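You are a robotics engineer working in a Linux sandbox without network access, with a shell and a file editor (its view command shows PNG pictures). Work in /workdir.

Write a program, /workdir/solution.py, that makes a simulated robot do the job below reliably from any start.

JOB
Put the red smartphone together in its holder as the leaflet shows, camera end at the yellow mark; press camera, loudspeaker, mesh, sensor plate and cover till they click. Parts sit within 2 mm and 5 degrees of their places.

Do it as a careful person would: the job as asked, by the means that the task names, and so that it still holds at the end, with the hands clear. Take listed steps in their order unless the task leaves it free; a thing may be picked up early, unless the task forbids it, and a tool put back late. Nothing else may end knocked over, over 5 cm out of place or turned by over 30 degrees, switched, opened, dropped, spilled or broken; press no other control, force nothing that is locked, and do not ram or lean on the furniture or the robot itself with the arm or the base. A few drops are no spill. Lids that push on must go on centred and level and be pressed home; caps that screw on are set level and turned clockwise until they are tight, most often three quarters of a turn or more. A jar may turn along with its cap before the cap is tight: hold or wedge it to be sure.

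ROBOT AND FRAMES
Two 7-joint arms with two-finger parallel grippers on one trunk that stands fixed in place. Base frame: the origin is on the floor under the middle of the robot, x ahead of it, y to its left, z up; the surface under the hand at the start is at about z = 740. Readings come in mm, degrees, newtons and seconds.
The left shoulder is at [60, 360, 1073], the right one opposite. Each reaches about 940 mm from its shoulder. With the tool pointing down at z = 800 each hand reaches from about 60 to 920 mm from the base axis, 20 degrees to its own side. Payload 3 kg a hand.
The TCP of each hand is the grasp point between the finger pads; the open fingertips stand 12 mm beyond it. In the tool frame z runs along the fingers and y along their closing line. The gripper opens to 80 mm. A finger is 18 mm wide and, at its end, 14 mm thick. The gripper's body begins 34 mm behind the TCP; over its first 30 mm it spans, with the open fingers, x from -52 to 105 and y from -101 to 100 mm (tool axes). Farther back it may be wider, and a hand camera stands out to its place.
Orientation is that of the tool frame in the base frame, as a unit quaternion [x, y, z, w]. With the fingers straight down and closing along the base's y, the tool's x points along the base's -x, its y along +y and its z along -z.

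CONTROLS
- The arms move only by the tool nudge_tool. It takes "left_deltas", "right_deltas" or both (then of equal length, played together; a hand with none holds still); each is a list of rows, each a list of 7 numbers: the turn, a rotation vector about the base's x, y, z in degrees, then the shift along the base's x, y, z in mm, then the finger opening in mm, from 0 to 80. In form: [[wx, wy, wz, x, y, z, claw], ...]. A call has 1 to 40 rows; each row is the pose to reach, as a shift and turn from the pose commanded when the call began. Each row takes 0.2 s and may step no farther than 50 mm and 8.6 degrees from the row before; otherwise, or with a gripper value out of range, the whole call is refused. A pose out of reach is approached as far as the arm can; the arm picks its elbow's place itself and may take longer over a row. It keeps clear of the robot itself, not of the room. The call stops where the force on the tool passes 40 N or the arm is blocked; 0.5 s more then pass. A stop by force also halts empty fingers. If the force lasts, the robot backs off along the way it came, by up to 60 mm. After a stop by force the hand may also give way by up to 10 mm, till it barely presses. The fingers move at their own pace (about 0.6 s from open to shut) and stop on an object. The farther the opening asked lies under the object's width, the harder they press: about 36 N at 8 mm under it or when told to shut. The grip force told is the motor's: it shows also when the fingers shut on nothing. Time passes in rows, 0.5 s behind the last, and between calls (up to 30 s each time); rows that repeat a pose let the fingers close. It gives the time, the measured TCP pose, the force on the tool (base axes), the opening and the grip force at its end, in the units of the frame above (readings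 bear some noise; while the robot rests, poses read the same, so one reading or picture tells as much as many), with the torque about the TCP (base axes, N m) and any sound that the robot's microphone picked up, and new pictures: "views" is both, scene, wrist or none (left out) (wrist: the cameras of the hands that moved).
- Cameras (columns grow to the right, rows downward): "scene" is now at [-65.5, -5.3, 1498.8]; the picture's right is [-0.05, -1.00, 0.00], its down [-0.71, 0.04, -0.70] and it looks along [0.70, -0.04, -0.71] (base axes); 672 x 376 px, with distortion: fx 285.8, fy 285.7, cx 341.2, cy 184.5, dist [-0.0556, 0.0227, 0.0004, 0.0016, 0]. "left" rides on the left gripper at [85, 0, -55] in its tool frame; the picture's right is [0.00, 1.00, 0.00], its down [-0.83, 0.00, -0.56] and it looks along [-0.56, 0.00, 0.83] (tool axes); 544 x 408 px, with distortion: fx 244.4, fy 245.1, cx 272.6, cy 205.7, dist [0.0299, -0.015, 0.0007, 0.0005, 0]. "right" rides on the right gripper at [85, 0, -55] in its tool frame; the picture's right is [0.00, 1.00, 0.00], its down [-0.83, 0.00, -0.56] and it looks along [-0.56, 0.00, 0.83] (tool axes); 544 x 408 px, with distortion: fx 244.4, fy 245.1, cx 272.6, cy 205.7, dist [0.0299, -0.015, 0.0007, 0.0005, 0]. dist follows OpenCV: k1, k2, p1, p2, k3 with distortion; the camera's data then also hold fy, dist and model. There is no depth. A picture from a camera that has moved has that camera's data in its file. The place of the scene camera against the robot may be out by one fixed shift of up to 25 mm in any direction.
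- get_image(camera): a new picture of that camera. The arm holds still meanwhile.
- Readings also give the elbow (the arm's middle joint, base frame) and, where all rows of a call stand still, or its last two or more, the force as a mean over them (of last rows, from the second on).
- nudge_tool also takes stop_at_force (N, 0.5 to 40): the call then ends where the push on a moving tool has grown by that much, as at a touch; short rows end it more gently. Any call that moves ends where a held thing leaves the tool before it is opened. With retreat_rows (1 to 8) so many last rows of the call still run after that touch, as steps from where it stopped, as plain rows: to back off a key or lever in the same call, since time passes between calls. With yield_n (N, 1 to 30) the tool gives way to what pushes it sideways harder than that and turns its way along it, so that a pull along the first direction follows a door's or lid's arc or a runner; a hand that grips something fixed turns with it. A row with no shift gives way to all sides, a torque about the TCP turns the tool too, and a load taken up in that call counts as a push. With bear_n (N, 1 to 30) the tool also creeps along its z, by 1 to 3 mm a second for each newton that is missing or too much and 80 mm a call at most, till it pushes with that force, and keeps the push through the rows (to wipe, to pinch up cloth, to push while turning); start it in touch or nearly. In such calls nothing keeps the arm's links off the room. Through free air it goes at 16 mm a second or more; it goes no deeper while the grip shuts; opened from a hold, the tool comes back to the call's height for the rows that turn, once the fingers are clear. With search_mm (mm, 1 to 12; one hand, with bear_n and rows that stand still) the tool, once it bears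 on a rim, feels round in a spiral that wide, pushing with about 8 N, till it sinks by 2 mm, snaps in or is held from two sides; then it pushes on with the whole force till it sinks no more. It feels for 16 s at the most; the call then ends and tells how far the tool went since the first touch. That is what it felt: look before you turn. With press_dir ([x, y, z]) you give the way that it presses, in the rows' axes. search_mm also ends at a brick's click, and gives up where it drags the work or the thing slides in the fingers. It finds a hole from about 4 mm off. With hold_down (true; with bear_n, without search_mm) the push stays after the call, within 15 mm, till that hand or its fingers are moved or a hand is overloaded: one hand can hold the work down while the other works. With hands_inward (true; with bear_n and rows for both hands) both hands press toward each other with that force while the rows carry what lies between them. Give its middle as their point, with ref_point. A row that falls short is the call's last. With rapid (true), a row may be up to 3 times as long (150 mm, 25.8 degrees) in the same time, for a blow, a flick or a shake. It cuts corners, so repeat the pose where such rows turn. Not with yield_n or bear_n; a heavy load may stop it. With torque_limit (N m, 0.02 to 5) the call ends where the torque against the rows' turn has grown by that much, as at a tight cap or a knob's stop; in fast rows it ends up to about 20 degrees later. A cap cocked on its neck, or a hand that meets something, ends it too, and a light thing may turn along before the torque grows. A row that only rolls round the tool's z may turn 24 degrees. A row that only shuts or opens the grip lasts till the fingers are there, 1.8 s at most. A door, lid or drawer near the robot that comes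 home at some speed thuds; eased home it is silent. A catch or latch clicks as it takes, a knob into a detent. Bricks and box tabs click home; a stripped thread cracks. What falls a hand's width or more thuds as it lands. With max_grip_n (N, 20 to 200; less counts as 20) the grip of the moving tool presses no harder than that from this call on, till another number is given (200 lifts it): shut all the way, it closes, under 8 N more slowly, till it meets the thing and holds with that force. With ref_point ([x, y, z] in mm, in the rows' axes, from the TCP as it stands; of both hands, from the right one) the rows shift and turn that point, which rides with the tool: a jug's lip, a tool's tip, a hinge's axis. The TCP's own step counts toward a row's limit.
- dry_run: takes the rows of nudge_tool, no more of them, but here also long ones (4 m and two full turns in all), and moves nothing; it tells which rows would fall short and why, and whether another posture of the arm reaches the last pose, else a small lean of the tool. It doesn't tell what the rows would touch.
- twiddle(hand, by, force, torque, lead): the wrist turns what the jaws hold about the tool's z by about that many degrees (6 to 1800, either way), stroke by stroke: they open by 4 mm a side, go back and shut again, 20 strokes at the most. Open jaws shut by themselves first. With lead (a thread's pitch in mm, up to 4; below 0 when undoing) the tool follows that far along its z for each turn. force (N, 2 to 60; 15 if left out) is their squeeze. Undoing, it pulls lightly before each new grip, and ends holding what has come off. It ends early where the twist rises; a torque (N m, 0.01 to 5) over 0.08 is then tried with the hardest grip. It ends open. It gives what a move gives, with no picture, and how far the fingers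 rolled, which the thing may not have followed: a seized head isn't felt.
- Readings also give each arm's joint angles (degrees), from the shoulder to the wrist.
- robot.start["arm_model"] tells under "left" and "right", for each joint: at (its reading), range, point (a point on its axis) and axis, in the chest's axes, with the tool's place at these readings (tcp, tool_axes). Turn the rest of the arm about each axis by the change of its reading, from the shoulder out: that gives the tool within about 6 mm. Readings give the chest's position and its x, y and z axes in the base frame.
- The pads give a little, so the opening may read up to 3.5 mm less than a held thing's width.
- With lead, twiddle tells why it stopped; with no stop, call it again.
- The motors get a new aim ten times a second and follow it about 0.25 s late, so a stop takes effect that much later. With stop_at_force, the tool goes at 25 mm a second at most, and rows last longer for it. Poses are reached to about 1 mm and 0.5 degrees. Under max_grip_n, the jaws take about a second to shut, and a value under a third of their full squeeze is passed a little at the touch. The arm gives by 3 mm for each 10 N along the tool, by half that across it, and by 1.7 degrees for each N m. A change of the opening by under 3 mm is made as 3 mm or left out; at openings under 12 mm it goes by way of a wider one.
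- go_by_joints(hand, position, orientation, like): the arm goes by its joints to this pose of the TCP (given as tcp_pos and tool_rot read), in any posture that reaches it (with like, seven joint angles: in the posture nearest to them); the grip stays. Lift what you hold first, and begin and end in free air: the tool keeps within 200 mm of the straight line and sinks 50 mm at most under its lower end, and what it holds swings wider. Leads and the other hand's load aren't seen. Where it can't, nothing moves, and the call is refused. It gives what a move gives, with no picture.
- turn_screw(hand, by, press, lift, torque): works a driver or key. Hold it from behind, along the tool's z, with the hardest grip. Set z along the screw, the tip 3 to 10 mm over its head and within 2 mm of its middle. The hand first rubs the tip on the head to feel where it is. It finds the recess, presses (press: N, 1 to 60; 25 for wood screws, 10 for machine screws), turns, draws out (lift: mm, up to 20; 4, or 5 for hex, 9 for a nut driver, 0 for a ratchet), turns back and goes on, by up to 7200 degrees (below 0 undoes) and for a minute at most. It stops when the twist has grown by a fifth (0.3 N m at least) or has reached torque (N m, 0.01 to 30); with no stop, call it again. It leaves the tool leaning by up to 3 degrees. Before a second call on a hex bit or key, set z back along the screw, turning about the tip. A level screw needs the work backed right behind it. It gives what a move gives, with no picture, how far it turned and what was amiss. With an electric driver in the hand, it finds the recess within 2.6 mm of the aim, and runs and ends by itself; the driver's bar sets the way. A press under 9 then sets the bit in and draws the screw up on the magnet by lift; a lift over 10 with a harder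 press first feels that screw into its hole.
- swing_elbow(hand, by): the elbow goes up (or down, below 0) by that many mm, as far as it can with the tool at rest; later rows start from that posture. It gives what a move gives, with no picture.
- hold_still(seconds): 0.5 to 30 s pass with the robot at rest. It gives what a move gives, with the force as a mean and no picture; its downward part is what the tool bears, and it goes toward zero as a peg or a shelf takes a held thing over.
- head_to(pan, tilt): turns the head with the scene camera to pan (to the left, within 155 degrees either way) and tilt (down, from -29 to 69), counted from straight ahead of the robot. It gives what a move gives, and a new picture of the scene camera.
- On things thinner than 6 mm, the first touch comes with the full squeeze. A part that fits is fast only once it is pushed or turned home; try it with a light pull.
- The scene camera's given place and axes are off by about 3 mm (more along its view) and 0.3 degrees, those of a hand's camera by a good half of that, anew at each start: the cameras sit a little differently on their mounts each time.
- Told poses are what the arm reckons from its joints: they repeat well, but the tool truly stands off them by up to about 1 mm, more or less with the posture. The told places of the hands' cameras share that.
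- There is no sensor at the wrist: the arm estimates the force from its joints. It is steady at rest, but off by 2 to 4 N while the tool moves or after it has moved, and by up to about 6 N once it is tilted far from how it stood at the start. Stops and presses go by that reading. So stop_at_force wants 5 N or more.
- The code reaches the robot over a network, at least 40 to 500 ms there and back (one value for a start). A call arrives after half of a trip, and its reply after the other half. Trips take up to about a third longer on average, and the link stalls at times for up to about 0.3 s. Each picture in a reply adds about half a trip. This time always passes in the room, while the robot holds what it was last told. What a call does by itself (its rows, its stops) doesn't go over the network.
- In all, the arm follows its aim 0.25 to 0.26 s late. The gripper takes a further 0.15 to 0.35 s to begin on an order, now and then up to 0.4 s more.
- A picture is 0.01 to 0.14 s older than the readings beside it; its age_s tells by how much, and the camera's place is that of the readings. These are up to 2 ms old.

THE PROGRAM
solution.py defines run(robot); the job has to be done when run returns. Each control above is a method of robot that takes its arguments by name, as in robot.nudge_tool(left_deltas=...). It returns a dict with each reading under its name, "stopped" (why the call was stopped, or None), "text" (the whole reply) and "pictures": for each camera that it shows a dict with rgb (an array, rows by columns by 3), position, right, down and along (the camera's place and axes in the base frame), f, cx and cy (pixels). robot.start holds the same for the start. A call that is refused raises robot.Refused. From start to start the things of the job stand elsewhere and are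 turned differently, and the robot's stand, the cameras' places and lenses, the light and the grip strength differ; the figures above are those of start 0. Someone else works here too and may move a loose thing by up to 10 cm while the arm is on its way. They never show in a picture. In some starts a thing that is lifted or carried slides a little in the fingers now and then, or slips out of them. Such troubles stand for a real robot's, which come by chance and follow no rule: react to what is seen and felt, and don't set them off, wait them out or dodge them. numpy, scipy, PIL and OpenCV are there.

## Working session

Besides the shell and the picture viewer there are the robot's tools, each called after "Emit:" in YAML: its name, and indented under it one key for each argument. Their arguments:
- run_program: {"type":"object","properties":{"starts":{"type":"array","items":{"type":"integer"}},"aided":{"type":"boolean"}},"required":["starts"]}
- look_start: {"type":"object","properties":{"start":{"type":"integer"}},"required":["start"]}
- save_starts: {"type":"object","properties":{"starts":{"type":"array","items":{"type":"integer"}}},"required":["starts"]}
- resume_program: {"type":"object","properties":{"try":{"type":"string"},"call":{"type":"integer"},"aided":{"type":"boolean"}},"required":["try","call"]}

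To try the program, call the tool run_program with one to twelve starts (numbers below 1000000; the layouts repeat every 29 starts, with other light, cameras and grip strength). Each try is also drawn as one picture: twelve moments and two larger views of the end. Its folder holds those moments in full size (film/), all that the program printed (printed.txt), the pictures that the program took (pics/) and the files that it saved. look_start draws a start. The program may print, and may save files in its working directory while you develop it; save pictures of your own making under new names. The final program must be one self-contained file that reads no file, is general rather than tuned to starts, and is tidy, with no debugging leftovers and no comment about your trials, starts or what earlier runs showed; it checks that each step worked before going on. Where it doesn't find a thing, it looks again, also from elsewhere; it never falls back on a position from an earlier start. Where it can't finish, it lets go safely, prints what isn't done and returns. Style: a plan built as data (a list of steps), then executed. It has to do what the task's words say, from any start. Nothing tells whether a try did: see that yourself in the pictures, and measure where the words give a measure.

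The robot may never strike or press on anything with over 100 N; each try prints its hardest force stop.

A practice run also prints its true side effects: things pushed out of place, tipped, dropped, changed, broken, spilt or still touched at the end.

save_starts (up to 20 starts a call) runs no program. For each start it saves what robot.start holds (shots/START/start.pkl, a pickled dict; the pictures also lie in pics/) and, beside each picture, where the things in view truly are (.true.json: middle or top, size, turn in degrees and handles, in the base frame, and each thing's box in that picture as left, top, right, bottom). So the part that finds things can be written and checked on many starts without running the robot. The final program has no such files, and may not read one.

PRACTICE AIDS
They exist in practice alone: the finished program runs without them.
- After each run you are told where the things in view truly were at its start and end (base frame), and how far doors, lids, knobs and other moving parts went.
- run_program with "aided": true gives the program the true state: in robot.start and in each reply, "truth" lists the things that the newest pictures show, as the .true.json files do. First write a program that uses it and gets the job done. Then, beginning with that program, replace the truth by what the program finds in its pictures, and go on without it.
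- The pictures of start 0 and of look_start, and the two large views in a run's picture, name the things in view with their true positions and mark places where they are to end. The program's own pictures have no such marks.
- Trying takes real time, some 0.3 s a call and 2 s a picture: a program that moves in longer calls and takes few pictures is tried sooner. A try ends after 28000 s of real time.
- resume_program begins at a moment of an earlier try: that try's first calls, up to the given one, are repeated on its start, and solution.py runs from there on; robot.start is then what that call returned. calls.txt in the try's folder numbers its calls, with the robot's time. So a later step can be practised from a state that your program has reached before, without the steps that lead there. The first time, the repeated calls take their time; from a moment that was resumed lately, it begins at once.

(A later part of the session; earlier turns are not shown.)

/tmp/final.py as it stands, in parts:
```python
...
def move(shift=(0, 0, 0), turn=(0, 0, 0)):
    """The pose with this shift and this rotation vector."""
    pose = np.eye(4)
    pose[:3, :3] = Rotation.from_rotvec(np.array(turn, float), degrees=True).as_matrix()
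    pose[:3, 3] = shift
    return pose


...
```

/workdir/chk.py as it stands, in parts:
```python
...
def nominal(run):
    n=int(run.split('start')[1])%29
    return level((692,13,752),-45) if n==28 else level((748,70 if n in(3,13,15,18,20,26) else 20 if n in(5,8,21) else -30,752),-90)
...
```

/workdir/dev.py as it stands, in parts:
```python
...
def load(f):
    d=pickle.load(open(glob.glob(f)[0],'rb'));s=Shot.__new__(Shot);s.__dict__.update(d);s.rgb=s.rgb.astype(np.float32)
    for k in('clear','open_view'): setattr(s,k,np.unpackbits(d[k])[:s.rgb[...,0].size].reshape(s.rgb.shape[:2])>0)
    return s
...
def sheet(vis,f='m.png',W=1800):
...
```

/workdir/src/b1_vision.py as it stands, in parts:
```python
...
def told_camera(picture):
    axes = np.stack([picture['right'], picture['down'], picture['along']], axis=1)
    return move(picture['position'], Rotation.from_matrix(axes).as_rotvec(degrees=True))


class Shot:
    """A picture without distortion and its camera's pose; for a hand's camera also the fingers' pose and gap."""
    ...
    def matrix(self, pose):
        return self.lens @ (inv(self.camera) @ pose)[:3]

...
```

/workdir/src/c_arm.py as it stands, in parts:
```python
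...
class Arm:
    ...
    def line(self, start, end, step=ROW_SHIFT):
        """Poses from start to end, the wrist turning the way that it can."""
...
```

View /workdir/m.png

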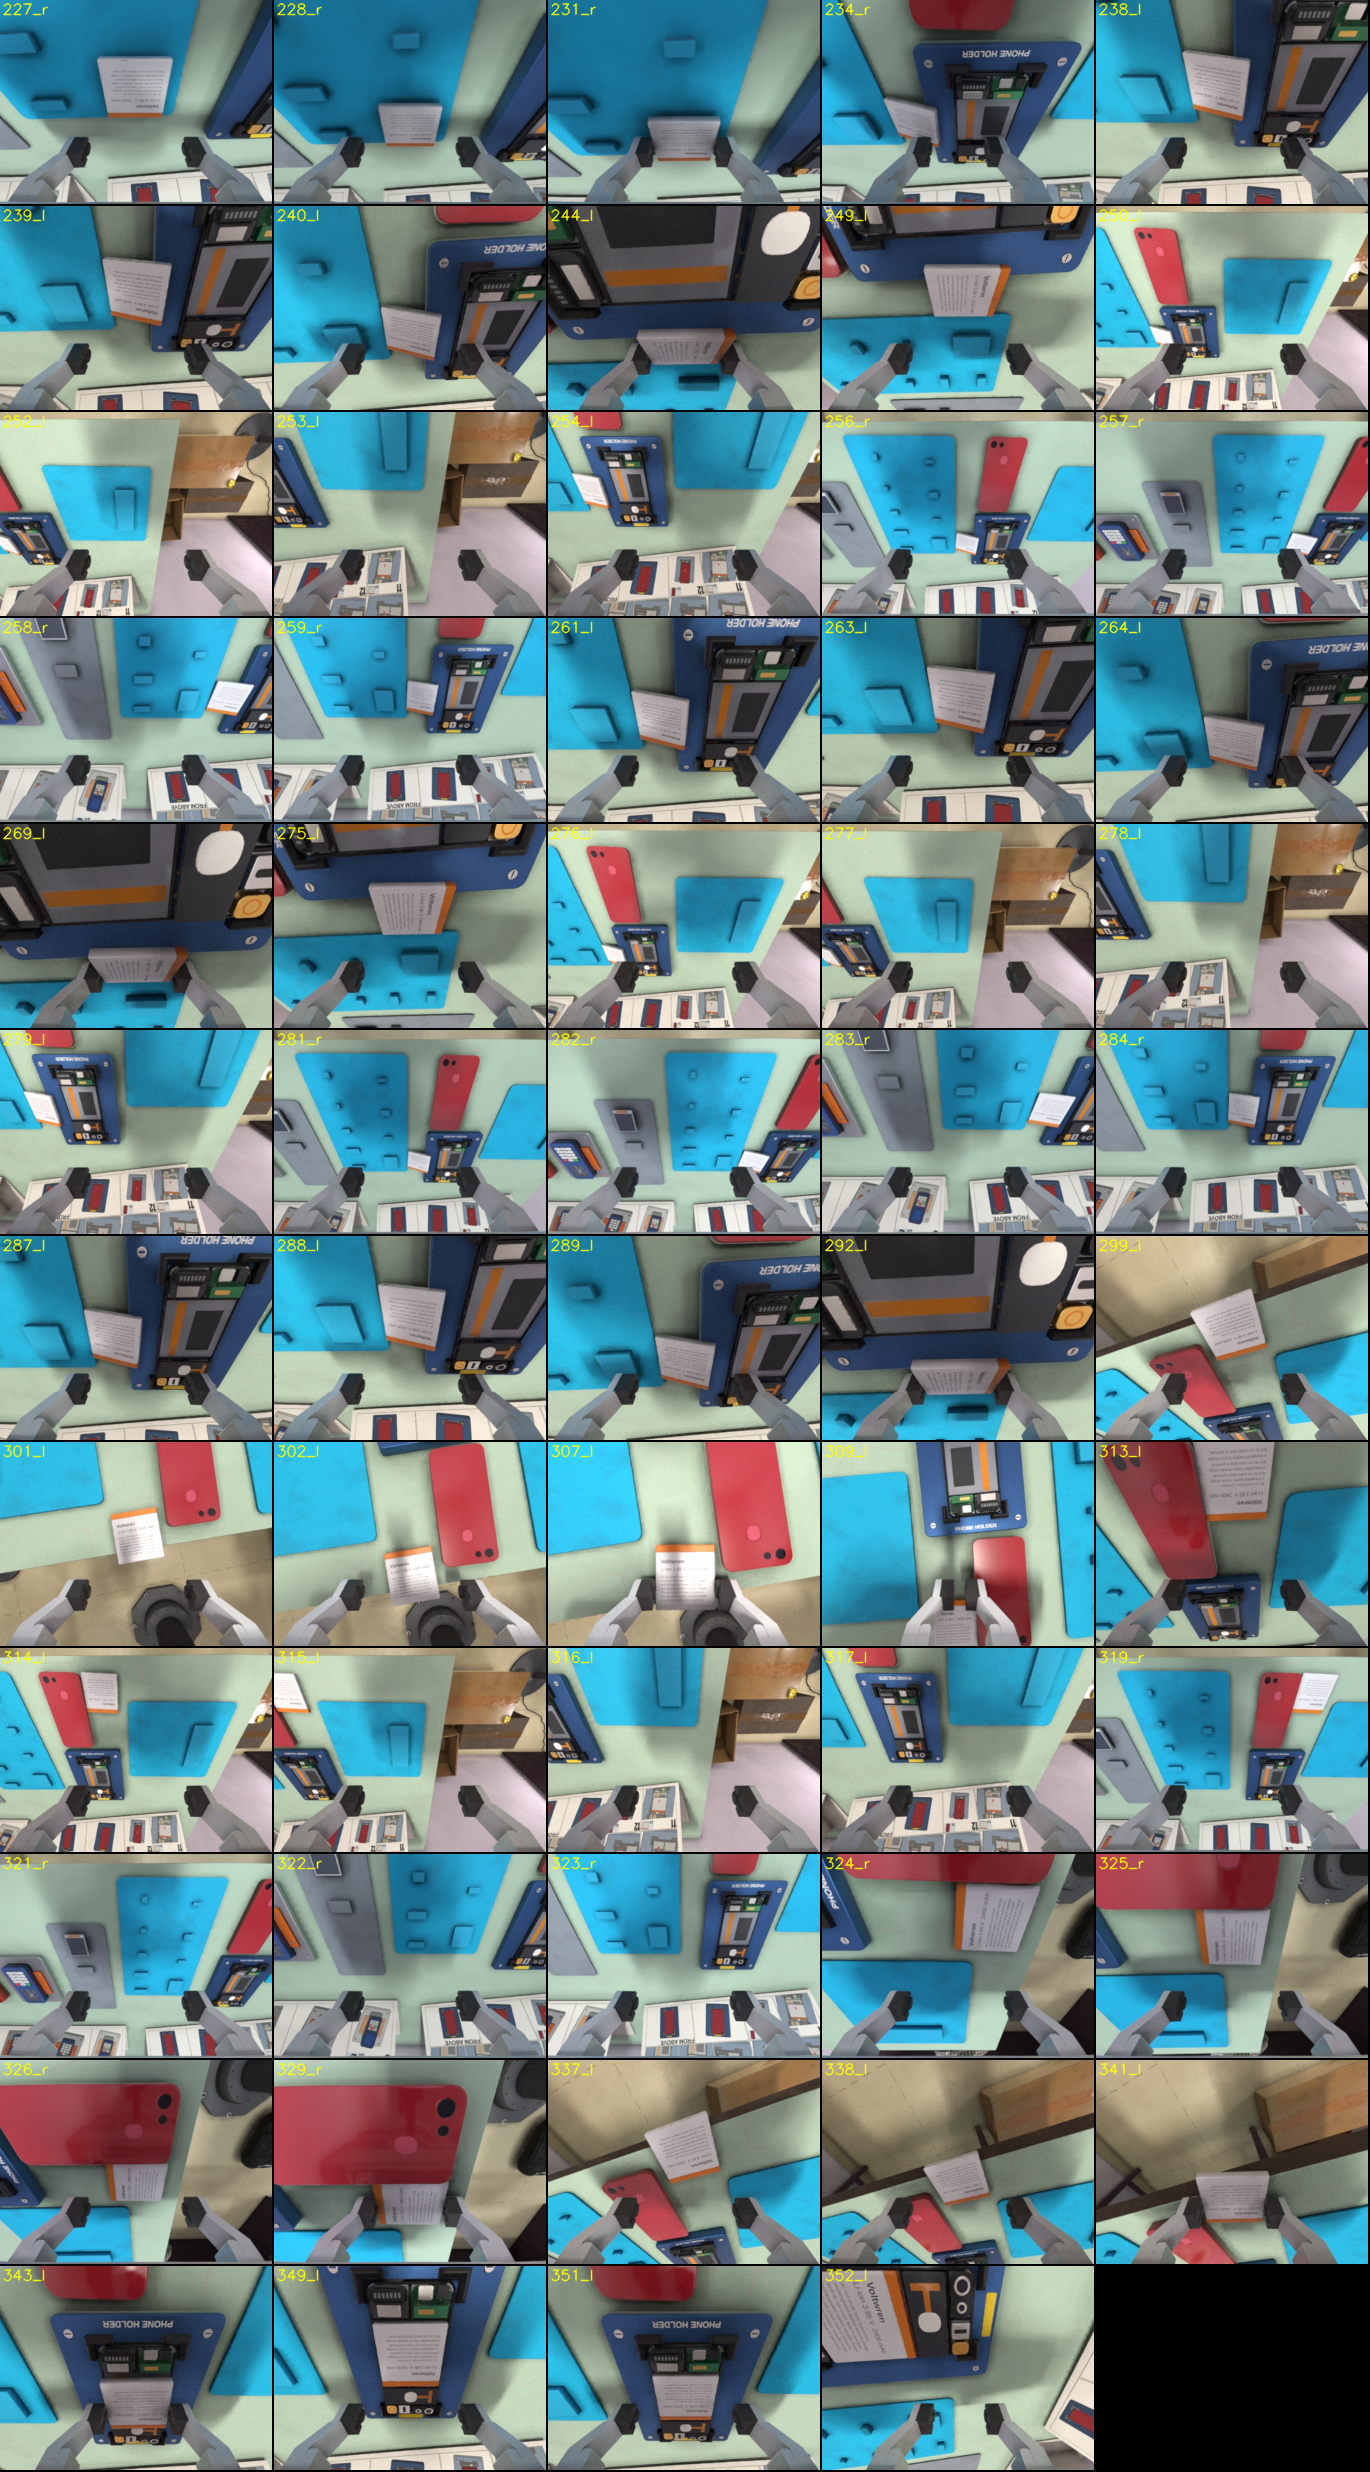

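```bash
cd /workdir && ls shots | tr '\n' ' '; cat src/d_plan.py; cat dev.py; cat mk.sh; cat xf.py
```

```text
0 1 10 11 12 13 14 15 16 17 18 19 2 20 21 22 23 24 25 26 27 28 3 4 5 6 7 8 9 

# ---------------------------------------------------------------- the plan

# seat: the part's place on the frame (the frame's own is in the holder).
# across: the fingers take it by its sides, else by its ends.
# offset: how far off its middle they take it, to clear its neighbours and the holder's brackets.
# height: the fingertips over its foot.  hinge: how far its far edge is tipped up as it is set in.
Step = namedtuple('Step', 'part seat across offset height hinge clicks')
PLAN = [
    Step('frame', (0, 0, 0), True, 0, 0.4, 0, False),
    Step('camera', (-13.7, 52.3, FLOOR), False, 6.7, 2.0, 0, True),
    Step('earpiece', (6.8, 52.3, FLOOR), False, 0, 2.2, 0, False),
    Step('motor', (20.5, 52.3, FLOOR), False, 1.8, 2.8, 7, False),
    Step('loudspeaker', (13.7, -49.6, FLOOR), False, -6.7, 1.8, 0, True),
    Step('mesh', (13.7, -53.75, FLOOR + 4), False, -3, 1.2, 0, True),
    Step('port board', (-13.4, -49.6, FLOOR), False, 6, 1.8, 0, False),
    Step('main board', (0, 32.1, FLOOR), True, 0, 1.6, 0, False),
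    Step('sensor plate', (0, 32.1, FLOOR + 3.6), True, 0, -0.8, 0, True),
    Step('battery', (0, -9.7, FLOOR), True, 0, 2.5, 0, False),
    Step('cover', (0, 0, 1.6), True, 0, 4.2, 0, True),
]
FRAME, COVER = PLAN[0], PLAN[-1]
LOOSE_UNDER_COVER = ('earpiece', 'motor', 'port board', 'battery')

LOWEST_EDGE = 8.8           # of a leaning finger, from its middle
LEANS = range(-15, 36, 5)   # about the closing line; below 0 the camera goes down
SWINGS = (0, -10, 10, -20, 20)
BRACKETS_BEGIN = 39.0       # fingers farther than this from the frame's middle meet the holder's brackets
BACK_OF_BENCH = 170.0       # behind the holder's middle, where the leaflet leans
DETOUR = 100.0              # the cost of laying a part down to take it again
TOPPLE = 36.0               # the lean at which a part that stands on edge falls over
MEETING = np.array([600.0, 0.0, TABLE + 160])   # where a part passes from hand to hand
TRIES = 14

# hold: the fingertips' pose on the part.  swing: how far the closing fingers turn the part.
# direct: the part can be put into its seat, or be righted, like this.
Way = namedtuple('Way', 'cost hold across width swing direct')
# tips: the fingertips' pose as the part is taken.  way: None for a fingertip on its top.
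# hinge: None if the part has to be laid down and taken anew.
Grip = namedtuple('Grip', 'arm tips opening way hinge')


@cache
def assembled(steps):
    """The parts of these steps in their seats, as one thing."""
    blocks = [[(colour, np.add(corners, step.seat)) for colour, corners in block]
              for step in PLAN if step in steps for block in MODELS[step.part].blocks]
    return Model(MODELS['frame'].size, blocks)


@cache
def ways_to_hold(step, model):
    """The ways of taking a part between the fingers, the best first."""
    ways = []
    for across in (True, False):
        width, length = model.size[[0, 1] if across else [1, 0]]
        offsets, low = np.array([0, -0.4, 0.4, -0.8, 0.8, -1, 1]) * min(length / 2 + 2, 48), model.foot + 0.3
        if model.roll == 180:       # by one end, which leaves the other end to the other hand
            useful = product([a * (0.1 * length + FINGER_WIDTH / 2) for a in SIDES if across], [low], [0])
        elif model.roll == 90:      # by both ends, so that a lean of the hand topples it
            useful = product([] if across else [0], [low], (0, -5, -10))
        else:
            spots = offsets[np.abs(offsets) < BRACKETS_BEGIN] if length > 70 else [step.offset]
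            useful = product(spots if across == step.across else [], [step.height], LEANS)
        kinds = [(*kind, True) for kind in useful] + list(product(offsets, [low], LEANS, [False]))
        for (offset, height, lean, direct), flip, swing in product(kinds if width < 70 else (), (0, 180), SWINGS):
            height += 0.6 * LOWEST_EDGE * abs(np.sin(np.radians(lean)))    # a mere corner has to reach deeper
            upright = level((0, offset, height), flip + 90) if across else level((offset, 0, height), flip)
            cost = abs(lean) + 3 * abs(swing) + (0.2 * abs(offset) if direct else DETOUR + 25 * abs(offset) / length)
            cost += 15 * (model.roll == 90 and not flip)    # it would topple onto its face
            ways.append(Way(cost, upright @ move(turn=(0, lean, 0)), across, width, swing, direct))
    return sorted(ways, key=lambda way: way.cost)


def swung(way):
    """A part turned about the upright through the fingertips."""
    pivot = move(way.hold[:3, 3])
    return pivot @ level((0, 0, 0), way.swing) @ inv(pivot)


def hinged(model, angle):
    """A part tipped about its near edge."""
    edge = move((0, model.size[1] / 2, 0))
    return inv(edge) @ move(turn=(angle, 0, 0)) @ edge


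def bite(model, pose, tips, across):
    """How far the pads reach down the part's sides, clear of its round corners, at the side where that is less."""
    width, length, height = model.size[[0, 1, 2] if across else [1, 0, 2]]
    spots = np.linspace(-1, 1, 41) * (length / 2 - 2.5)
    edges = [[(a * width / 2, t, height) if across else (t, a * width / 2, height) for t in spots] for a in SIDES]
    edges = carry(inv(tips) @ pose, edges)
    return np.where(np.abs(edges[..., 0]) < 8, edges[..., 2], 0).max(axis=1).min()


class Obstacles:
    """Upright boxes that the hand and its load have to keep out of."""

    def __init__(self, boxes):
        self.frames = np.array([inv(flattened(box.pose))[:2] for box in boxes])
        self.halves = np.array([box.size / 2 for box in boxes])
        self.tops = np.array([box.pose[2, 3] for box in boxes])[:, None]

    def aside(self, points):
        """How far each point is beside each box."""
        within = self.frames[:, :, :3] @ points.T + self.frames[:, :, 3:]
        return (np.abs(within) - self.halves[:, :, None]).max(axis=1)

    def lift(self, points, ground):
        """How far the points have to rise to pass over the ground and the boxes; below 0 if they may sink."""
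        over_boxes = (self.tops - points[:, 2])[self.aside(points) < 0.7]
        return 0.3 + over_boxes.max(initial=ground - points[:, 2].min())

    def clearance(self, points):
        """How far the points keep aside from the boxes that they are not above; 6 mm is plenty."""
        return self.aside(points)[points[:, 2] < self.tops].min(initial=6)


def edge_lift(model, pose):
    """How far its tilt lifts a thing's edges over its middle, across and along."""
    return np.abs(pose[2, :2]) * model.size[:2] / 2


def flattened(pose, height=None):
    return level((*pose[:2, 3], pose[2, 3] if height is None else height), yaw_of(pose))


def steadied(model, pose):
    """The pose without those tilts that are too slight to be told from none."""
    lean, yaw = lean_and_yaw(pose)
    return level(pose[:3, 3], yaw) @ move(turn=lean * np.r_[edge_lift(model, pose)[::-1] > 0.9, 0])
import pickle,sys,os
os.environ.setdefault('OMP_NUM_THREADS','1');os.environ.setdefault('OPENBLAS_NUM_THREADS','1')
import glob
for f in sorted(glob.glob('/workdir/src/[a-e]*.py')): exec(compile(open(f).read(),f,'exec'))
np.set_printoptions(precision=2,suppress=True,linewidth=200)
def load(f):
    d=pickle.load(open(glob.glob(f)[0],'rb'));s=Shot.__new__(Shot);s.__dict__.update(d);s.rgb=s.rgb.astype(np.float32)
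    for k in('clear','open_view'): setattr(s,k,np.unpackbits(d[k])[:s.rgb[...,0].size].reshape(s.rgb.shape[:2])>0)
    return s
def desc(T): return np.r_[T[:3,3],Rotation.from_matrix(T[:3,:3]).as_euler('xyz',degrees=True)].round(2)
def overlay(shot,items,sc=3,box=None,g=1.0,pad=14,mask=None,text=None):
    P=[p for m,T in items for p in faces(shot,m,T)]
    if box is None:
        A=np.vstack([p for _,p in faces(shot,*items[-1])]);lo=np.maximum(A.min(0)-pad,0).astype(int);hi=np.minimum(A.max(0)+pad,shot.rgb.shape[1::-1]).astype(int);box=(*lo,*hi)
    x0,y0,x1,y1=box
    src=shot.rgb*g
    if mask is not None: src=src*(0.5+0.5*mask[...,None])
    im=cv2.resize((255*np.clip(src[y0:y1,x0:x1]/255,0,1)**.7).astype(np.uint8),None,fx=sc,fy=sc,interpolation=cv2.INTER_CUBIC)
    for _,p in P:
        h=cv2.convexHull(p)[:,0];cv2.polylines(im,[np.clip(((h-[x0,y0]+.5)*sc-.5)*16,-1e6,1e6).astype(np.int32)],True,(0,255,0),1,cv2.LINE_AA,4)
    if shot.tips is not None: im=im[::-1,::-1].copy()
    if text: cv2.putText(im,text,(3,14),0,.5,(255,255,0),1,cv2.LINE_AA)
    return im
def sheet(vis,f='m.png',W=1800):
    rows=[];cur=[]
    for v in vis:
        v=v[:,:W]
        if sum(c.shape[1]+2 for c in cur)+v.shape[1]>W: rows.append(cur);cur=[]
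        cur.append(v)
    rows.append(cur);out=[]
    W=max(sum(c.shape[1]+2 for c in r) for r in rows)
    for r in rows:
        h=max(c.shape[0] for c in r);im=np.zeros((h+2,W,3),np.uint8);x=0
        for c in r: im[:c.shape[0],x:x+c.shape[1]]=c;x+=c.shape[1]+2
        out.append(im)
    cv2.imwrite(f,np.vstack(out)[...,::-1])
#!/bin/bash
# mk.sh experiment.py  -> development build
cat src/[a-e]*.py devhooks.py "$@" > solution.py

# ---- fault injection: every part is dropped once on its way
FAULT={'rows':None,'done':set(),'rng':None}
_pick=Job.pick
def pick(self,step,pose,grip):
    _pick(self,step,pose,grip)
    if FAULT['rng'] is None: FAULT['rng']=np.random.default_rng(int(abs(self.robot.start['left_tcp_pos'][0]*1000+self.robot.start['right_tcp_pos'][1]*10))+SEED)
    if step.part not in FAULT['done']: FAULT['done'].add(step.part);FAULT['rows']=int(FAULT['rng'].integers(1,19))
Job.pick=pick
SEED=3
def nudge_tool(s,**kw):
    call=Logged.__getattr__(s,'nudge_tool');side='left' if 'left_deltas' in kw else 'right';rows=kw[side+'_deltas']
    if rows[-1][6]>0: FAULT['rows']=None
    if FAULT['rows'] is None: return call(**kw)
    k=FAULT['rows']
    if k>=len(rows): FAULT['rows']-=len(rows);return call(**kw)
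    FAULT['rows']=None
    rows=[list(r) for r in (rows+[rows[-1]]*4)[:k+4]]
    for r in rows[k:]: r[6]=min(80,max(DEV['gap']+8,14))
    kw[side+'_deltas']=rows;kw.pop('views',None)
    o=call(**kw);o['stopped']='stopped in row 0: the held thing left the tool'
    say('DROP at',o[side+'_tcp_pos']);return o
Logged.nudge_tool=nudge_tool
_note=Arm.note
def note(self,reply):
    _note(self,reply)
    if getattr(self,'load',None): DEV['gap']=self.gap
Arm.note=note
_do2=Job.do
def do(self,step):
    try: _do2(self,step)
    except Impasse as e:
        t=DEV['robot'].truth.get(TN[step.part]);print('FAILED',e,t['centre'],t['yaw'],t['tilt'])
        if step is PLAN[0]: raise
Job.do=do
Job.look_over=lambda self: None
```

```bash
cd /workdir && cat src/a_head.py; cat src/c_arm.py
```

```text
"""Assemble the red smartphone in its holder, in the order of the leaflet.

Every thing is known as a small 3-D model. A thing is found by drawing its model
into the hand camera's picture and moving it till drawing and picture agree. Each
part is measured where it lies, again in the fingers over its place, and once more
after it has been let go.

Units are mm, degrees and newtons; poses are 4 x 4 matrices in the base frame.
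A thing's own axes: y toward the phone's camera end, x to the right of that, z up
from its foot.
"""
from collections import namedtuple
from contextlib import suppress
from functools import cache
from itertools import product

import cv2
import numpy as np
from scipy import fft
from scipy.spatial.transform import Rotation

inv = np.linalg.inv


# ---------------------------------------------------------------- poses

def move(shift=(0, 0, 0), turn=(0, 0, 0)):
    """The pose with this shift and this rotation vector."""
    pose = np.eye(4)
    pose[:3, :3] = Rotation.from_rotvec(np.array(turn, float), degrees=True).as_matrix()
    pose[:3, 3] = shift
    return pose


def level(place, yaw=0.0):
    return move(place, (0, 0, yaw))


def turn_of(pose):
    return Rotation.from_matrix(pose[:3, :3]).as_rotvec(degrees=True)


def gap_between(a, b):
    """Shift and turn from pose a to pose b, in the axes of a."""
    step = inv(a) @ b
    return np.r_[step[:3, 3], turn_of(step)]


def yaw_of(pose):
    return np.degrees(np.arctan2(pose[1, 0] - pose[0, 1], pose[0, 0] + pose[1, 1]))


def heading(vector):
    return np.degrees(np.arctan2(vector[1], vector[0]))


def tilt_of(pose):
    return np.degrees(np.arccos(np.clip(pose[2, 2], -1, 1)))


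def wrap(angle):
    return (angle + 180) % 360 - 180


def raised(pose, by):
    return move((0, 0, by)) @ pose


def carry(pose, points):
    return np.asarray(points, float) @ pose[:3, :3].T + pose[:3, 3]


# ---------------------------------------------------------------- models

COLOURS = {
    'black': (24, 25, 28), 'soot': (16, 17, 20), 'slate': (36, 37, 42), 'grey': (90, 88, 95),
    'silver': (135, 132, 136), 'white': (160, 157, 162), 'glass': (25, 26, 38),
    'orange': (120, 72, 40), 'gold': (150, 115, 62), 'brass': (115, 78, 35),
    'green': (32, 70, 50), 'moss': (20, 42, 32), 'navy': (22, 32, 55), 'blue': (30, 46, 80),
    'yellow': (150, 128, 42), 'red': (100, 30, 38), 'rose': (112, 45, 58), 'flank': (50, 55, 60),
    'ink': (112, 110, 113), 'print': (141, 138, 143)}


def outline(x, y, width, length, radius, z):
    """Corners of a level rectangle with rounded corners."""
    radius = min(radius, width / 2 - 1e-3, length / 2 - 1e-3)
    arc = np.radians([0, 22.5, 45, 67.5, 90] if radius > 0 else [45])
    return [[x + sx * (width / 2 - radius) + radius * np.cos(a + k * np.pi / 2),
             y + sy * (length / 2 - radius) + radius * np.sin(a + k * np.pi / 2), z]
            for k, (sx, sy) in enumerate([(1, 1), (-1, 1), (-1, -1), (1, -1)]) for a in arc]


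def block(x, y, width, length, radius, z0, z1, top, side=None):
    """A block as patches: each is a colour and the corners of a convex body."""
    foot, lid = (outline(x, y, width, length, radius, z) for z in (z0, z1))
    return [(colour, corners) for colour, corners in ((side, foot + lid), (top, lid)) if colour]


def disc(x, y, diameter, z0, z1, top, side=None):
    return block(x, y, diameter, diameter, diameter, z0, z1, top, side)


def wall(x, y, width, length, z0, z1, peak):
    """A black wall whose top slopes up to a ridge."""
    inset = min(width, length) - 0.01
    return [('black', outline(x, y, width, length, 0, z0) + outline(x, y, width, length, 0, z1)
             + outline(x, y, width - inset, length - inset, 0, peak))]


Box = namedtuple('Box', 'pose size')    # the pose is that of its top


def box_round(patches):
    corners = np.vstack([corners for _, corners in patches])
    low, high = corners.min(axis=0), corners.max(axis=0)
    return Box(move((*(low + high)[:2] / 2, high[2])), (high - low)[:2])


class Model:
    """A thing's size (width, length, height), its patches, lowest first, and boxes round its blocks."""

    def __init__(self, size, blocks, symmetric=False, glossy=False):
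        self.size, self.symmetric = np.array(size, float), symmetric
        self.tint = np.eye(3, dtype=np.float32) - 0.27 * glossy    # takes most of the brightness out of a colour
        self.patches = [(colour, np.array(corners, float)) for block in blocks for colour, corners in block]
        heights = np.vstack([corners for _, corners in self.patches])[:, 2]
        self.foot, self.top = heights.min(), heights.max()
        self.blocks, self.boxes = blocks, [box_round(block) for block in blocks]
        self.small = self.size[:2].min() < 30       # it may roll over when it falls
        self.roll, self.upright, self.markings = 0, np.eye(4), []

    @cache
    def rolled(self, roll):
        """The thing on its side (90) or on its back (180), with its long side along y."""
        turn = move(turn=(0, roll, 0)) @ level((0, 0, 0), 90 * (self.size[0] > self.size[1]))
        size = np.abs(turn[:3, :3] @ self.size)
        upright = raised(turn @ move((0, 0, -self.size[2] / 2)), size[2] / 2)
        blocks = []
        for patches in self.blocks:
            if np.ptp(np.array(patches[0][1])[:, 2]) > 0:
                body = carry(upright, patches[0][1])
                blocks.append([(patches[0][0], body), (patches[-1][0], body[body[:, 2] > body[:, 2].max() - 0.4])])
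        other = Model(size, sorted(blocks, key=lambda block: block[1][1][:, 2].max()), self.symmetric and roll == 180)
        other.roll, other.upright = roll, upright
        other.markings = [(colour, carry(upright, corners)) for colour, corners in self.patches[2:]
                          if roll == 90 and np.ptp(corners[:, 2]) == 0]
        return other


SIDES = (-1, 1)
FLOOR = 3.0                 # the pockets' floor over the frame's foot
RIDGE = 1.8                 # the pockets' walls over their floor
HOLDER_TOP = 12.0           # over the table
MAT_TOP = 3.0
PLINTH_TOP = 10.0


def pocket_wall(x, y, width, length):
    return wall(x, y, width, length, FLOOR, FLOOR + 0.6, FLOOR + RIDGE)


MODELS = {
    'holder': Model((110.8, 158.8, 0.0), [
        block(0, 0, 110.8, 158.8, 5, -HOLDER_TOP, 0, 'blue', 'flank'),
        block(0, 73.8, 30.1, 7.1, 0, 0, 0.1, 'yellow'),
        *[disc(46 * a, 68 * b, 5.9, 0, 1, 'white') for a in SIDES for b in SIDES],
        *[wall(x * a, y * b, *size, 0, 4.7, 8.3) for a in SIDES for b in SIDES
          for x, y, size in ((31.9, 58.5, (4.8, 17.8)), (25.4, 65.0, (17.8, 4.8)))]]),
    'frame': Model((58.0, 124.0, FLOOR), [
        block(0, 0, 58, 124, 8.1, 0, 1.6, 'slate', 'flank'),
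        block(0, 0, 54.4, 120.6, 6.2, 1.6, FLOOR, 'grey', 'slate'),
        block(-9, -9.7, 22, 40, 0, FLOOR, FLOOR, 'soot'),
        block(14, -9.7, 7, 54, 0, FLOOR, FLOOR, 'orange'),
        *[pocket_wall(0, 59.65 * a, 44, 1.1) for a in SIDES],
        *[pocket_wall(26.65 * a, 0, 1.1, 110) for a in SIDES],
        *[pocket_wall(0, y, 53.3, 2) for y in (44.5, 19.7, -39.1)],
        *[pocket_wall(25.4 * a, 32.1, 2, 24.8) for a in SIDES],
        *[pocket_wall(x, 52.1, 2, 15.1) for x in (-0.3, 13.85)],
        pocket_wall(0.3, -49.4, 2, 20.5)]),
    'camera': Model((23.8, 12.8, 4.4), [
        block(0, 0, 23.8, 12.8, 3.5, 0, 4.4, 'black', 'soot'),
        disc(5.5, 0, 6.6, 4.4, 6.6, 'silver', 'flank'), disc(-5.5, 0, 9.4, 4.4, 6.6, 'silver', 'flank'),
        disc(5.5, 0, 3.5, 6.6, 6.6, 'glass'), disc(-5.5, 0, 6.4, 6.6, 6.6, 'glass')]),
    'earpiece': Model((11.4, 12.8, 5.0), [
        block(0, 0, 11.4, 12.8, 1, 0, 5, 'silver', 'flank'),
        block(0, 0, 2.9, 8.9, 1.2, 5, 5, 'soot')], True),
    'motor': Model((10.4, 12.8, 5.0), [
        block(0, 0, 10.4, 12.8, 3.3, 0, 5, 'gold', 'flank'),
        disc(0, 0, 7.2, 5, 5, 'brass'), disc(0, 0, 5.8, 5, 5, 'gold')], True),
    'loudspeaker': Model((24.0, 18.2, 4.0), [
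        block(0, 0, 23.9, 18.1, 3.4, 0, 4, 'slate', 'black'),
        block(0, -4.15, 19, 4.4, 0, 4, 4, 'soot'),
        *[block(0, -4.15 + 3.85 * a, 17.9, 0.9, 0, 4, 4.3, None, 'black') for a in SIDES],
        *[block(10.9 * a, -4.15, 0.9, 5.4, 0, 4, 4.3, None, 'black') for a in SIDES],
        block(0, 4.47, 14.75, 6.7, 0.3, 4, 4.85, 'silver', 'flank')]),
    'mesh': Model((20.0, 5.8, 3.0), [
        block(0, 0, 20, 5.8, 1.35, 0, 3, 'black', 'soot'),
        *[block(2.38 * k, 0, 1.4, 2.6, 0, 3, 3, 'grey') for k in range(-3, 4)]], True),
    'port board': Model((24.6, 18.2, 4.0), [
        block(0, 0, 24.6, 18.2, 3.2, 0, 1.1, 'moss', 'moss'),
        block(0, 5.43, 22.2, 7.25, 0, 1.1, 3.8, 'green', 'moss'),
        block(-6.36, -5.2, 6.1, 7.3, 0.8, 1.1, 3.9, 'black', 'soot'),
        block(4, -5.2, 9.05, 7.4, 1.2, 1.1, 4.1, 'silver', 'flank'),
        block(3, 5.4, 10.1, 3.2, 0.4, 3.8, 4.3, 'gold')]),
    'main board': Model((48.0, 22.0, 3.5), [
        block(0, 0, 48, 22, 0.8, 0, 1, 'navy', 'navy'),
        block(4.37, 3, 9, 9, 0, 1, 1.5, 'soot', 'soot'),
        block(18.35, 0, 11.15, 19.3, 0.5, 1, 3.5, 'orange', 'slate'),
        block(-13.9, 0, 20.25, 19.3, 0.5, 1, 3.5, 'silver', 'flank')]),
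    'sensor plate': Model((51.4, 22.0, 2.2), [
        *[block(25.2 * a, 0, 1, 20.2, 0, -2, 0, None, 'black') for a in SIDES],
        block(0, 0, 51.4, 22, 1.4, 0, 2.2, 'slate', 'black'),
        block(-19.14, 0, 3.57, 16.2, 0, 2.2, 2.2, 'orange'), block(-12, 0, 13, 3.57, 0, 2.2, 2.2, 'orange'),
        block(0, 0, 12.2, 14.2, 5.05, 2.2, 2.65, 'white')]),
    'battery': Model((51.4, 56.0, 5.6), [
        block(0, 0, 51.4, 56, 1.4, 0, 5.6, 'white', 'silver'),
        block(-11.15, 14, 20.3, 2.8, 0, 5.6, 5.6, 'ink'), block(-0.5, 7.3, 41.6, 2.4, 0, 5.6, 5.6, 'print'),
        *[block(-2.2, 0.6 - 3.24 * k, 38.3, 1.4, 0, 5.6, 5.6, 'print') for k in range(7)],
        block(0, 24.9, 51.4, 6.2, 0, 5.6, 5.6, 'orange')]),
    'cover': Model((58.0, 124.0, 9.8), [
        block(0, 0, 58, 124, 8.1, 0, 9.8, 'red', 'flank'),
        disc(-19, 52.3, 9, 9.8, 9.8, 'black'), disc(-8, 52.3, 6.2, 9.8, 9.8, 'black'),
        block(0, 31.7, 10.8, 14, 4.6, 9.8, 9.8, 'rose')], glossy=True),
}

TIP = 12.0                  # fingertips beyond the TCP
FINGER_WIDTH = 18.0
FINGER_THICK = 14.0
DOWN = move(turn=(0, 180, 0))   # fingers straight down, hand camera on the robot's side
TIPS = move((0, 0, TIP)) @ DOWN  # tool to the point between the fingertips; its z runs back up the fingers


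def finger_model(gap):
    """The black pads and the metal behind them, from the point between the fingertips."""
    def patch(colour, side, xs, profile):
        return colour, [[x, side * (gap / 2 + y), z] for x in xs for y, z in profile]

    near, far, low, high = -9.1, 9.95, 2.95, 16.75
    fingers = []
    for a in SIDES:
        pad = patch('black', a, (near, far), [(0.7, low), (9.3, low), (9.3, high), (0.7, high)])
        dome = patch('black', a, (near + 3.6, far - 3.6), [(0, 0.65), (0, 19.05)])
        fingers.append([patch('silver', a, [near], [(7, low), (14, low), (14.15, high), (7, high)]),
                        patch('white', a, (near, far), [(7.3, high), (18.3, high + 9)]),
                        ('black', pad[1] + dome[1]),
                        patch('slate', a, (near, far), [(0.7, high), (9.3, high)])])
    return Model((FINGER_WIDTH, gap + 2 * FINGER_THICK, high), fingers)


# ---------------------------------------------------------------- arms

TABLE = 740.0
HOVER = TABLE + 27          # the hand and its load pass over everything at this height
TRAVEL = TABLE + 33
ROW_SHIFT, ROW_TURN = 45.0, 8.0     # the longest step of one row
CARRY_SHIFT = 25.0
WRIST_BACK, WRIST_SIDE = 219.0, 88.0    # the wrist, from the fingertips
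STRETCH = 712.0                         # the wrist's reach from the shoulder
YAW_RANGE = {'left': (-200, 110), 'right': (-110, 200)}  # from the direction in which the arm points
ELBOW_ROOM = 240.0          # round the parked hand

Thing = namedtuple('Thing', 'model pose')


class Trouble(Exception):
    """A move that went wrong; the step has to be begun again."""


class Impasse(Exception):
    """A reason why the job cannot be finished."""


def lean_and_yaw(tips):
    """The fingers' lean from upright, as a rotation vector in the hand's own axes, and their yaw."""
    axis = np.cross(tips[2, :3], [0, 0, 1])
    lean = axis / (np.linalg.norm(axis) + 1e-12) * tilt_of(tips)
    return lean, yaw_of(tips @ move(turn=-lean))


def underside(model):
    width, length = model.size[:2] / 2
    return np.array(list(product(np.linspace(-width, width, 9), np.linspace(-length, length, 17), [model.foot])))


@cache
def hand_points(opening, inner=0):
    """Points on the fingers, which shut by inner mm each, and on the underside of the gripper's body."""
    fingers = product(np.linspace(-9, 9, 7), np.linspace(-inner, FINGER_THICK, 8), (0, 12), SIDES)
    body = product((-105, -50, 0, 52), range(-100, 101, 25), [46])
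    return np.array([[x, a * (opening / 2 + y), z] for x, y, z, a in fingers] + list(body))


class Arm:
    """One arm, steered by the pose of the point between its fingertips."""

    def __init__(self, robot, side):
        self.robot, self.side = robot, side
        start = robot.start
        self.shoulder = (np.array(start['chest position'])
                         + np.array(start['arm_model'][side]['point'][1]) @ np.array(start['chest axes']))
        self.rest = level((500, 1.22 * self.shoulder[1], TABLE + 240))
        self.heard_click = False
        self.note(start)
        self.aim, self.opening = self.tips, 80.0     # as last commanded
        self.load = None                             # the part in the fingers: its model and its pose there
        self.mount = inv(self.tips) @ told_camera(start['pictures'][side])

    def note(self, reply):
        def reading(name):
            return np.array(reply[f'{self.side}_{name}'], float)

        tool = move(reading('tcp_pos'), Rotation.from_quat(reading('tool_rot')).as_rotvec(degrees=True))
        self.reply, self.tips = reply, tool @ TIPS
        self.gap, self.squeeze = float(reading('grip_width')), float(reading('finger_force'))
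        self.heard_click |= any(sound in reply['text'].partition('heard')[2] for sound in ('snap', 'click'))

    def wrist_yaw(self, tips):
        """The yaw of this pose as the wrist would count it, and how far that is inside the wrist's range."""
        low, high = heading(carry(tips, (0, 0, WRIST_BACK)) - self.shoulder) + np.array(YAW_RANGE[self.side])
        middle = (low + high) / 2
        offset = wrap(lean_and_yaw(tips)[1] - middle)
        return middle + offset, high - middle - abs(offset)

    def overreach(self, tips):
        shoulder = carry(inv(tips), self.shoulder)
        return np.hypot(shoulder[2] - WRIST_BACK, np.hypot(*shoulder[:2]) - WRIST_SIDE) - STRETCH

    def reaches(self, tips):
        apart = np.linalg.norm(tips[:2, 3] - self.rest[:2, 3] * (1, -1)) > ELBOW_ROOM
        return apart and self.overreach(tips) <= 0 and self.wrist_yaw(tips)[1] >= 0

    def drawn_in(self, tips):
        """The pose, moved toward the shoulder if it is out of reach."""
        home = (self.shoulder - tips[:3, 3]) * (1, 1, 0)
        return move(1.1 * max(0, self.overreach(tips)) * home / np.linalg.norm(home)) @ tips

    def clear(self, tips, opening, height):
        """The pose, raised if need be till the hand and its load are above the height."""
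        lowest = carry(tips, hand_points(round(opening)))[:, 2].min()
        if self.load:
            lowest = min(lowest, carry(tips @ self.load.pose, underside(self.load.model))[:, 2].min())
        return raised(tips, max(0, height - lowest))

    def line(self, start, end, step=ROW_SHIFT):
        """Poses from start to end, the wrist turning the way that it can."""
        a, b = (np.r_[pose[:3, 3], lean_and_yaw(pose)[0], self.wrist_yaw(pose)[0]] for pose in (start, end))
        shift, turn = np.linalg.norm(b[:3] - a[:3]), np.linalg.norm(b[3:6] - a[3:6]) + abs(b[6] - a[6])
        step = min(step, CARRY_SHIFT) if self.load else step
        count = int(np.ceil(max(shift / step + turn / 20, turn / ROW_TURN, 1)))
        poses = [level(p[:3], p[6]) @ move(turn=p[3:6]) for p in np.linspace(a, b, count + 1)[1:]]
        return poses if turn < 10 else [self.drawn_in(pose) for pose in poses]

    def play(self, poses, opening=None, **options):
        """Run through the poses; ends early where the robot stops the call."""
        self.opening = self.opening if opening is None else float(np.clip(opening, 0, 80))
        while poses:
            now, rows = self.aim @ inv(TIPS), []
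            for self.aim in poses[:40]:
                tool = self.aim @ inv(TIPS)
                rows.append([*turn_of(tool @ inv(now)), *(tool[:3, 3] - now[:3, 3]), self.opening])
                if np.linalg.norm(rows[-1][:3]) > 150:
                    break
            poses = poses[len(rows):]
            try:
                self.note(self.robot.nudge_tool(**{f'{self.side}_deltas': np.round(rows, 3).tolist()},
                                                **{k: v for k, v in options.items() if k != 'views' or not poses}))
            except self.robot.Refused as refusal:
                self.aim = self.tips
                raise Trouble(f'a move was refused ({refusal})') from refusal
            # The robot does not tell its commanded pose; the arm scatters round it by half a millimetre.
            miss = gap_between(self.aim, self.tips)
            lost = self.reply['stopped'] or np.abs(miss[:3]).max() > 2 or np.abs(miss[3:]).max() > 0.8
            self.aim = self.tips if lost else self.aim @ move(0.25 * miss[:3])
            if self.reply['stopped'] or np.abs(miss).max() > 4:
                break
            poses = poses and self.line(self.aim, poses[0])[:-1] + poses

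    def go(self, *stations, opening=None, step=ROW_SHIFT, rest=0, **options):
        """Move through free air, from station to station."""
        for _ in range(3):
            poses = [self.aim]
            for station in stations:
                if np.abs(gap_between(poses[-1], station)).max() > 0.8:
                    poses += self.line(poses[-1], station, step) + [station]
            self.play(poses[1:-1] + [stations[-1]] * (1 + rest), opening, **options)
            if (stop := self.reply['stopped']):
                if self.load and 'left the tool' in stop:       # it fell some way back from where the hand has stopped
                    back = (poses[0] - self.tips)[:3, 3] * (1, 1, 0)
                    fallen = move(back * 30 / max(30, np.linalg.norm(back))) @ self.tips @ self.load.pose
                    self.load = Thing(self.load.model, inv(self.tips) @ fallen)
                if self.load or 'left the tool' not in stop:    # shut fingers that leave a part are no loss
                    raise Trouble(f"the {self.side} arm {stop.split(';')[0]}")
                continue
            miss = np.abs(gap_between(self.tips, stations[-1])).max()
            if miss < 2:
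                return
            if miss > 20:
                break
            stations = stations[-1:]
        raise Trouble(f'the {self.side} arm fell short')

    def grip(self, opening, **options):
        self.play([self.aim] * 5, opening, **options)

    def settle(self, target, tolerance):
        """Come down onto the target till the arm happens to stop close to it; False if the hand is held up."""
        poses = self.line(self.aim, target, 3.0)
        for slack in np.linspace(1, 2, 10):
            self.play(poses + [target], stop_at_force=12)
            miss = gap_between(target, self.tips)[:3]
            if self.reply['stopped'] or miss[2] > 1.1:
                return False
            if (np.abs(miss) < slack * np.array(tolerance)).all():
                break
            poses = [raised(target, 2.5), target]
        return True

    def shot(self):
        pictures = self.reply.get('pictures') or {}
        if self.side not in pictures:
            pictures = self.robot.get_image(camera=self.side)['pictures']
        return Shot(pictures[self.side], self.tips @ self.mount, self.tips, self.gap)

    def calibrate(self, shots):
        """Shift the camera on its mount till the open fingers appear where they are; gives the shots set right."""
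        for blurs in (ROUGH, FINE):
            own = [Shot(shot.picture, self.mount, np.eye(4), shot.gap) for shot in shots]
            seen = fit(own, finger_model(shots[0].gap), np.eye(4), [20, 20, 20, 0, 0, 0], held=True, blurs=blurs)
            self.mount = inv(seen.pose) @ self.mount
        return [Shot(shot.picture, shot.tips @ self.mount, shot.tips, shot.gap) for shot in shots]
```

```bash
cd /workdir && cat > top.py <<'E'
from chk import *
T=[]
for n in range(29):
    st=pickle.load(open(f'shots/{n}/start.pkl','rb'));d=st['pictures']['scene']
    s=Shot(d,told_camera(d));H=nominal(f'start{n}')
    sc=0.4;A=np.array([[1/sc,0,-450],[0,-1/sc,230],[0,0,1]]);size=(int(900*sc),int(560*sc))
    M=s.matrix(H@move((0,0,-12)))[:,[0,1,3]]@A
    im=cv2.warpPerspective(s.rgb,M,size,flags=cv2.INTER_CUBIC|cv2.WARP_INVERSE_MAP)
    im=(255*np.clip(im/np.percentile(im,99),0,1)**.8).astype(np.uint8)
    for y in(0,-100,-200,-300): cv2.line(im,(0,int((230-y)*sc)),(12,int((230-y)*sc)),(255,0,0),1)
    cv2.putText(im,str(n),(16,14),0,.5,(255,255,0),1,cv2.LINE_AA);T.append(im)
sheet(T,W=1820)
E
python top.py
```

```text
(no output)
```

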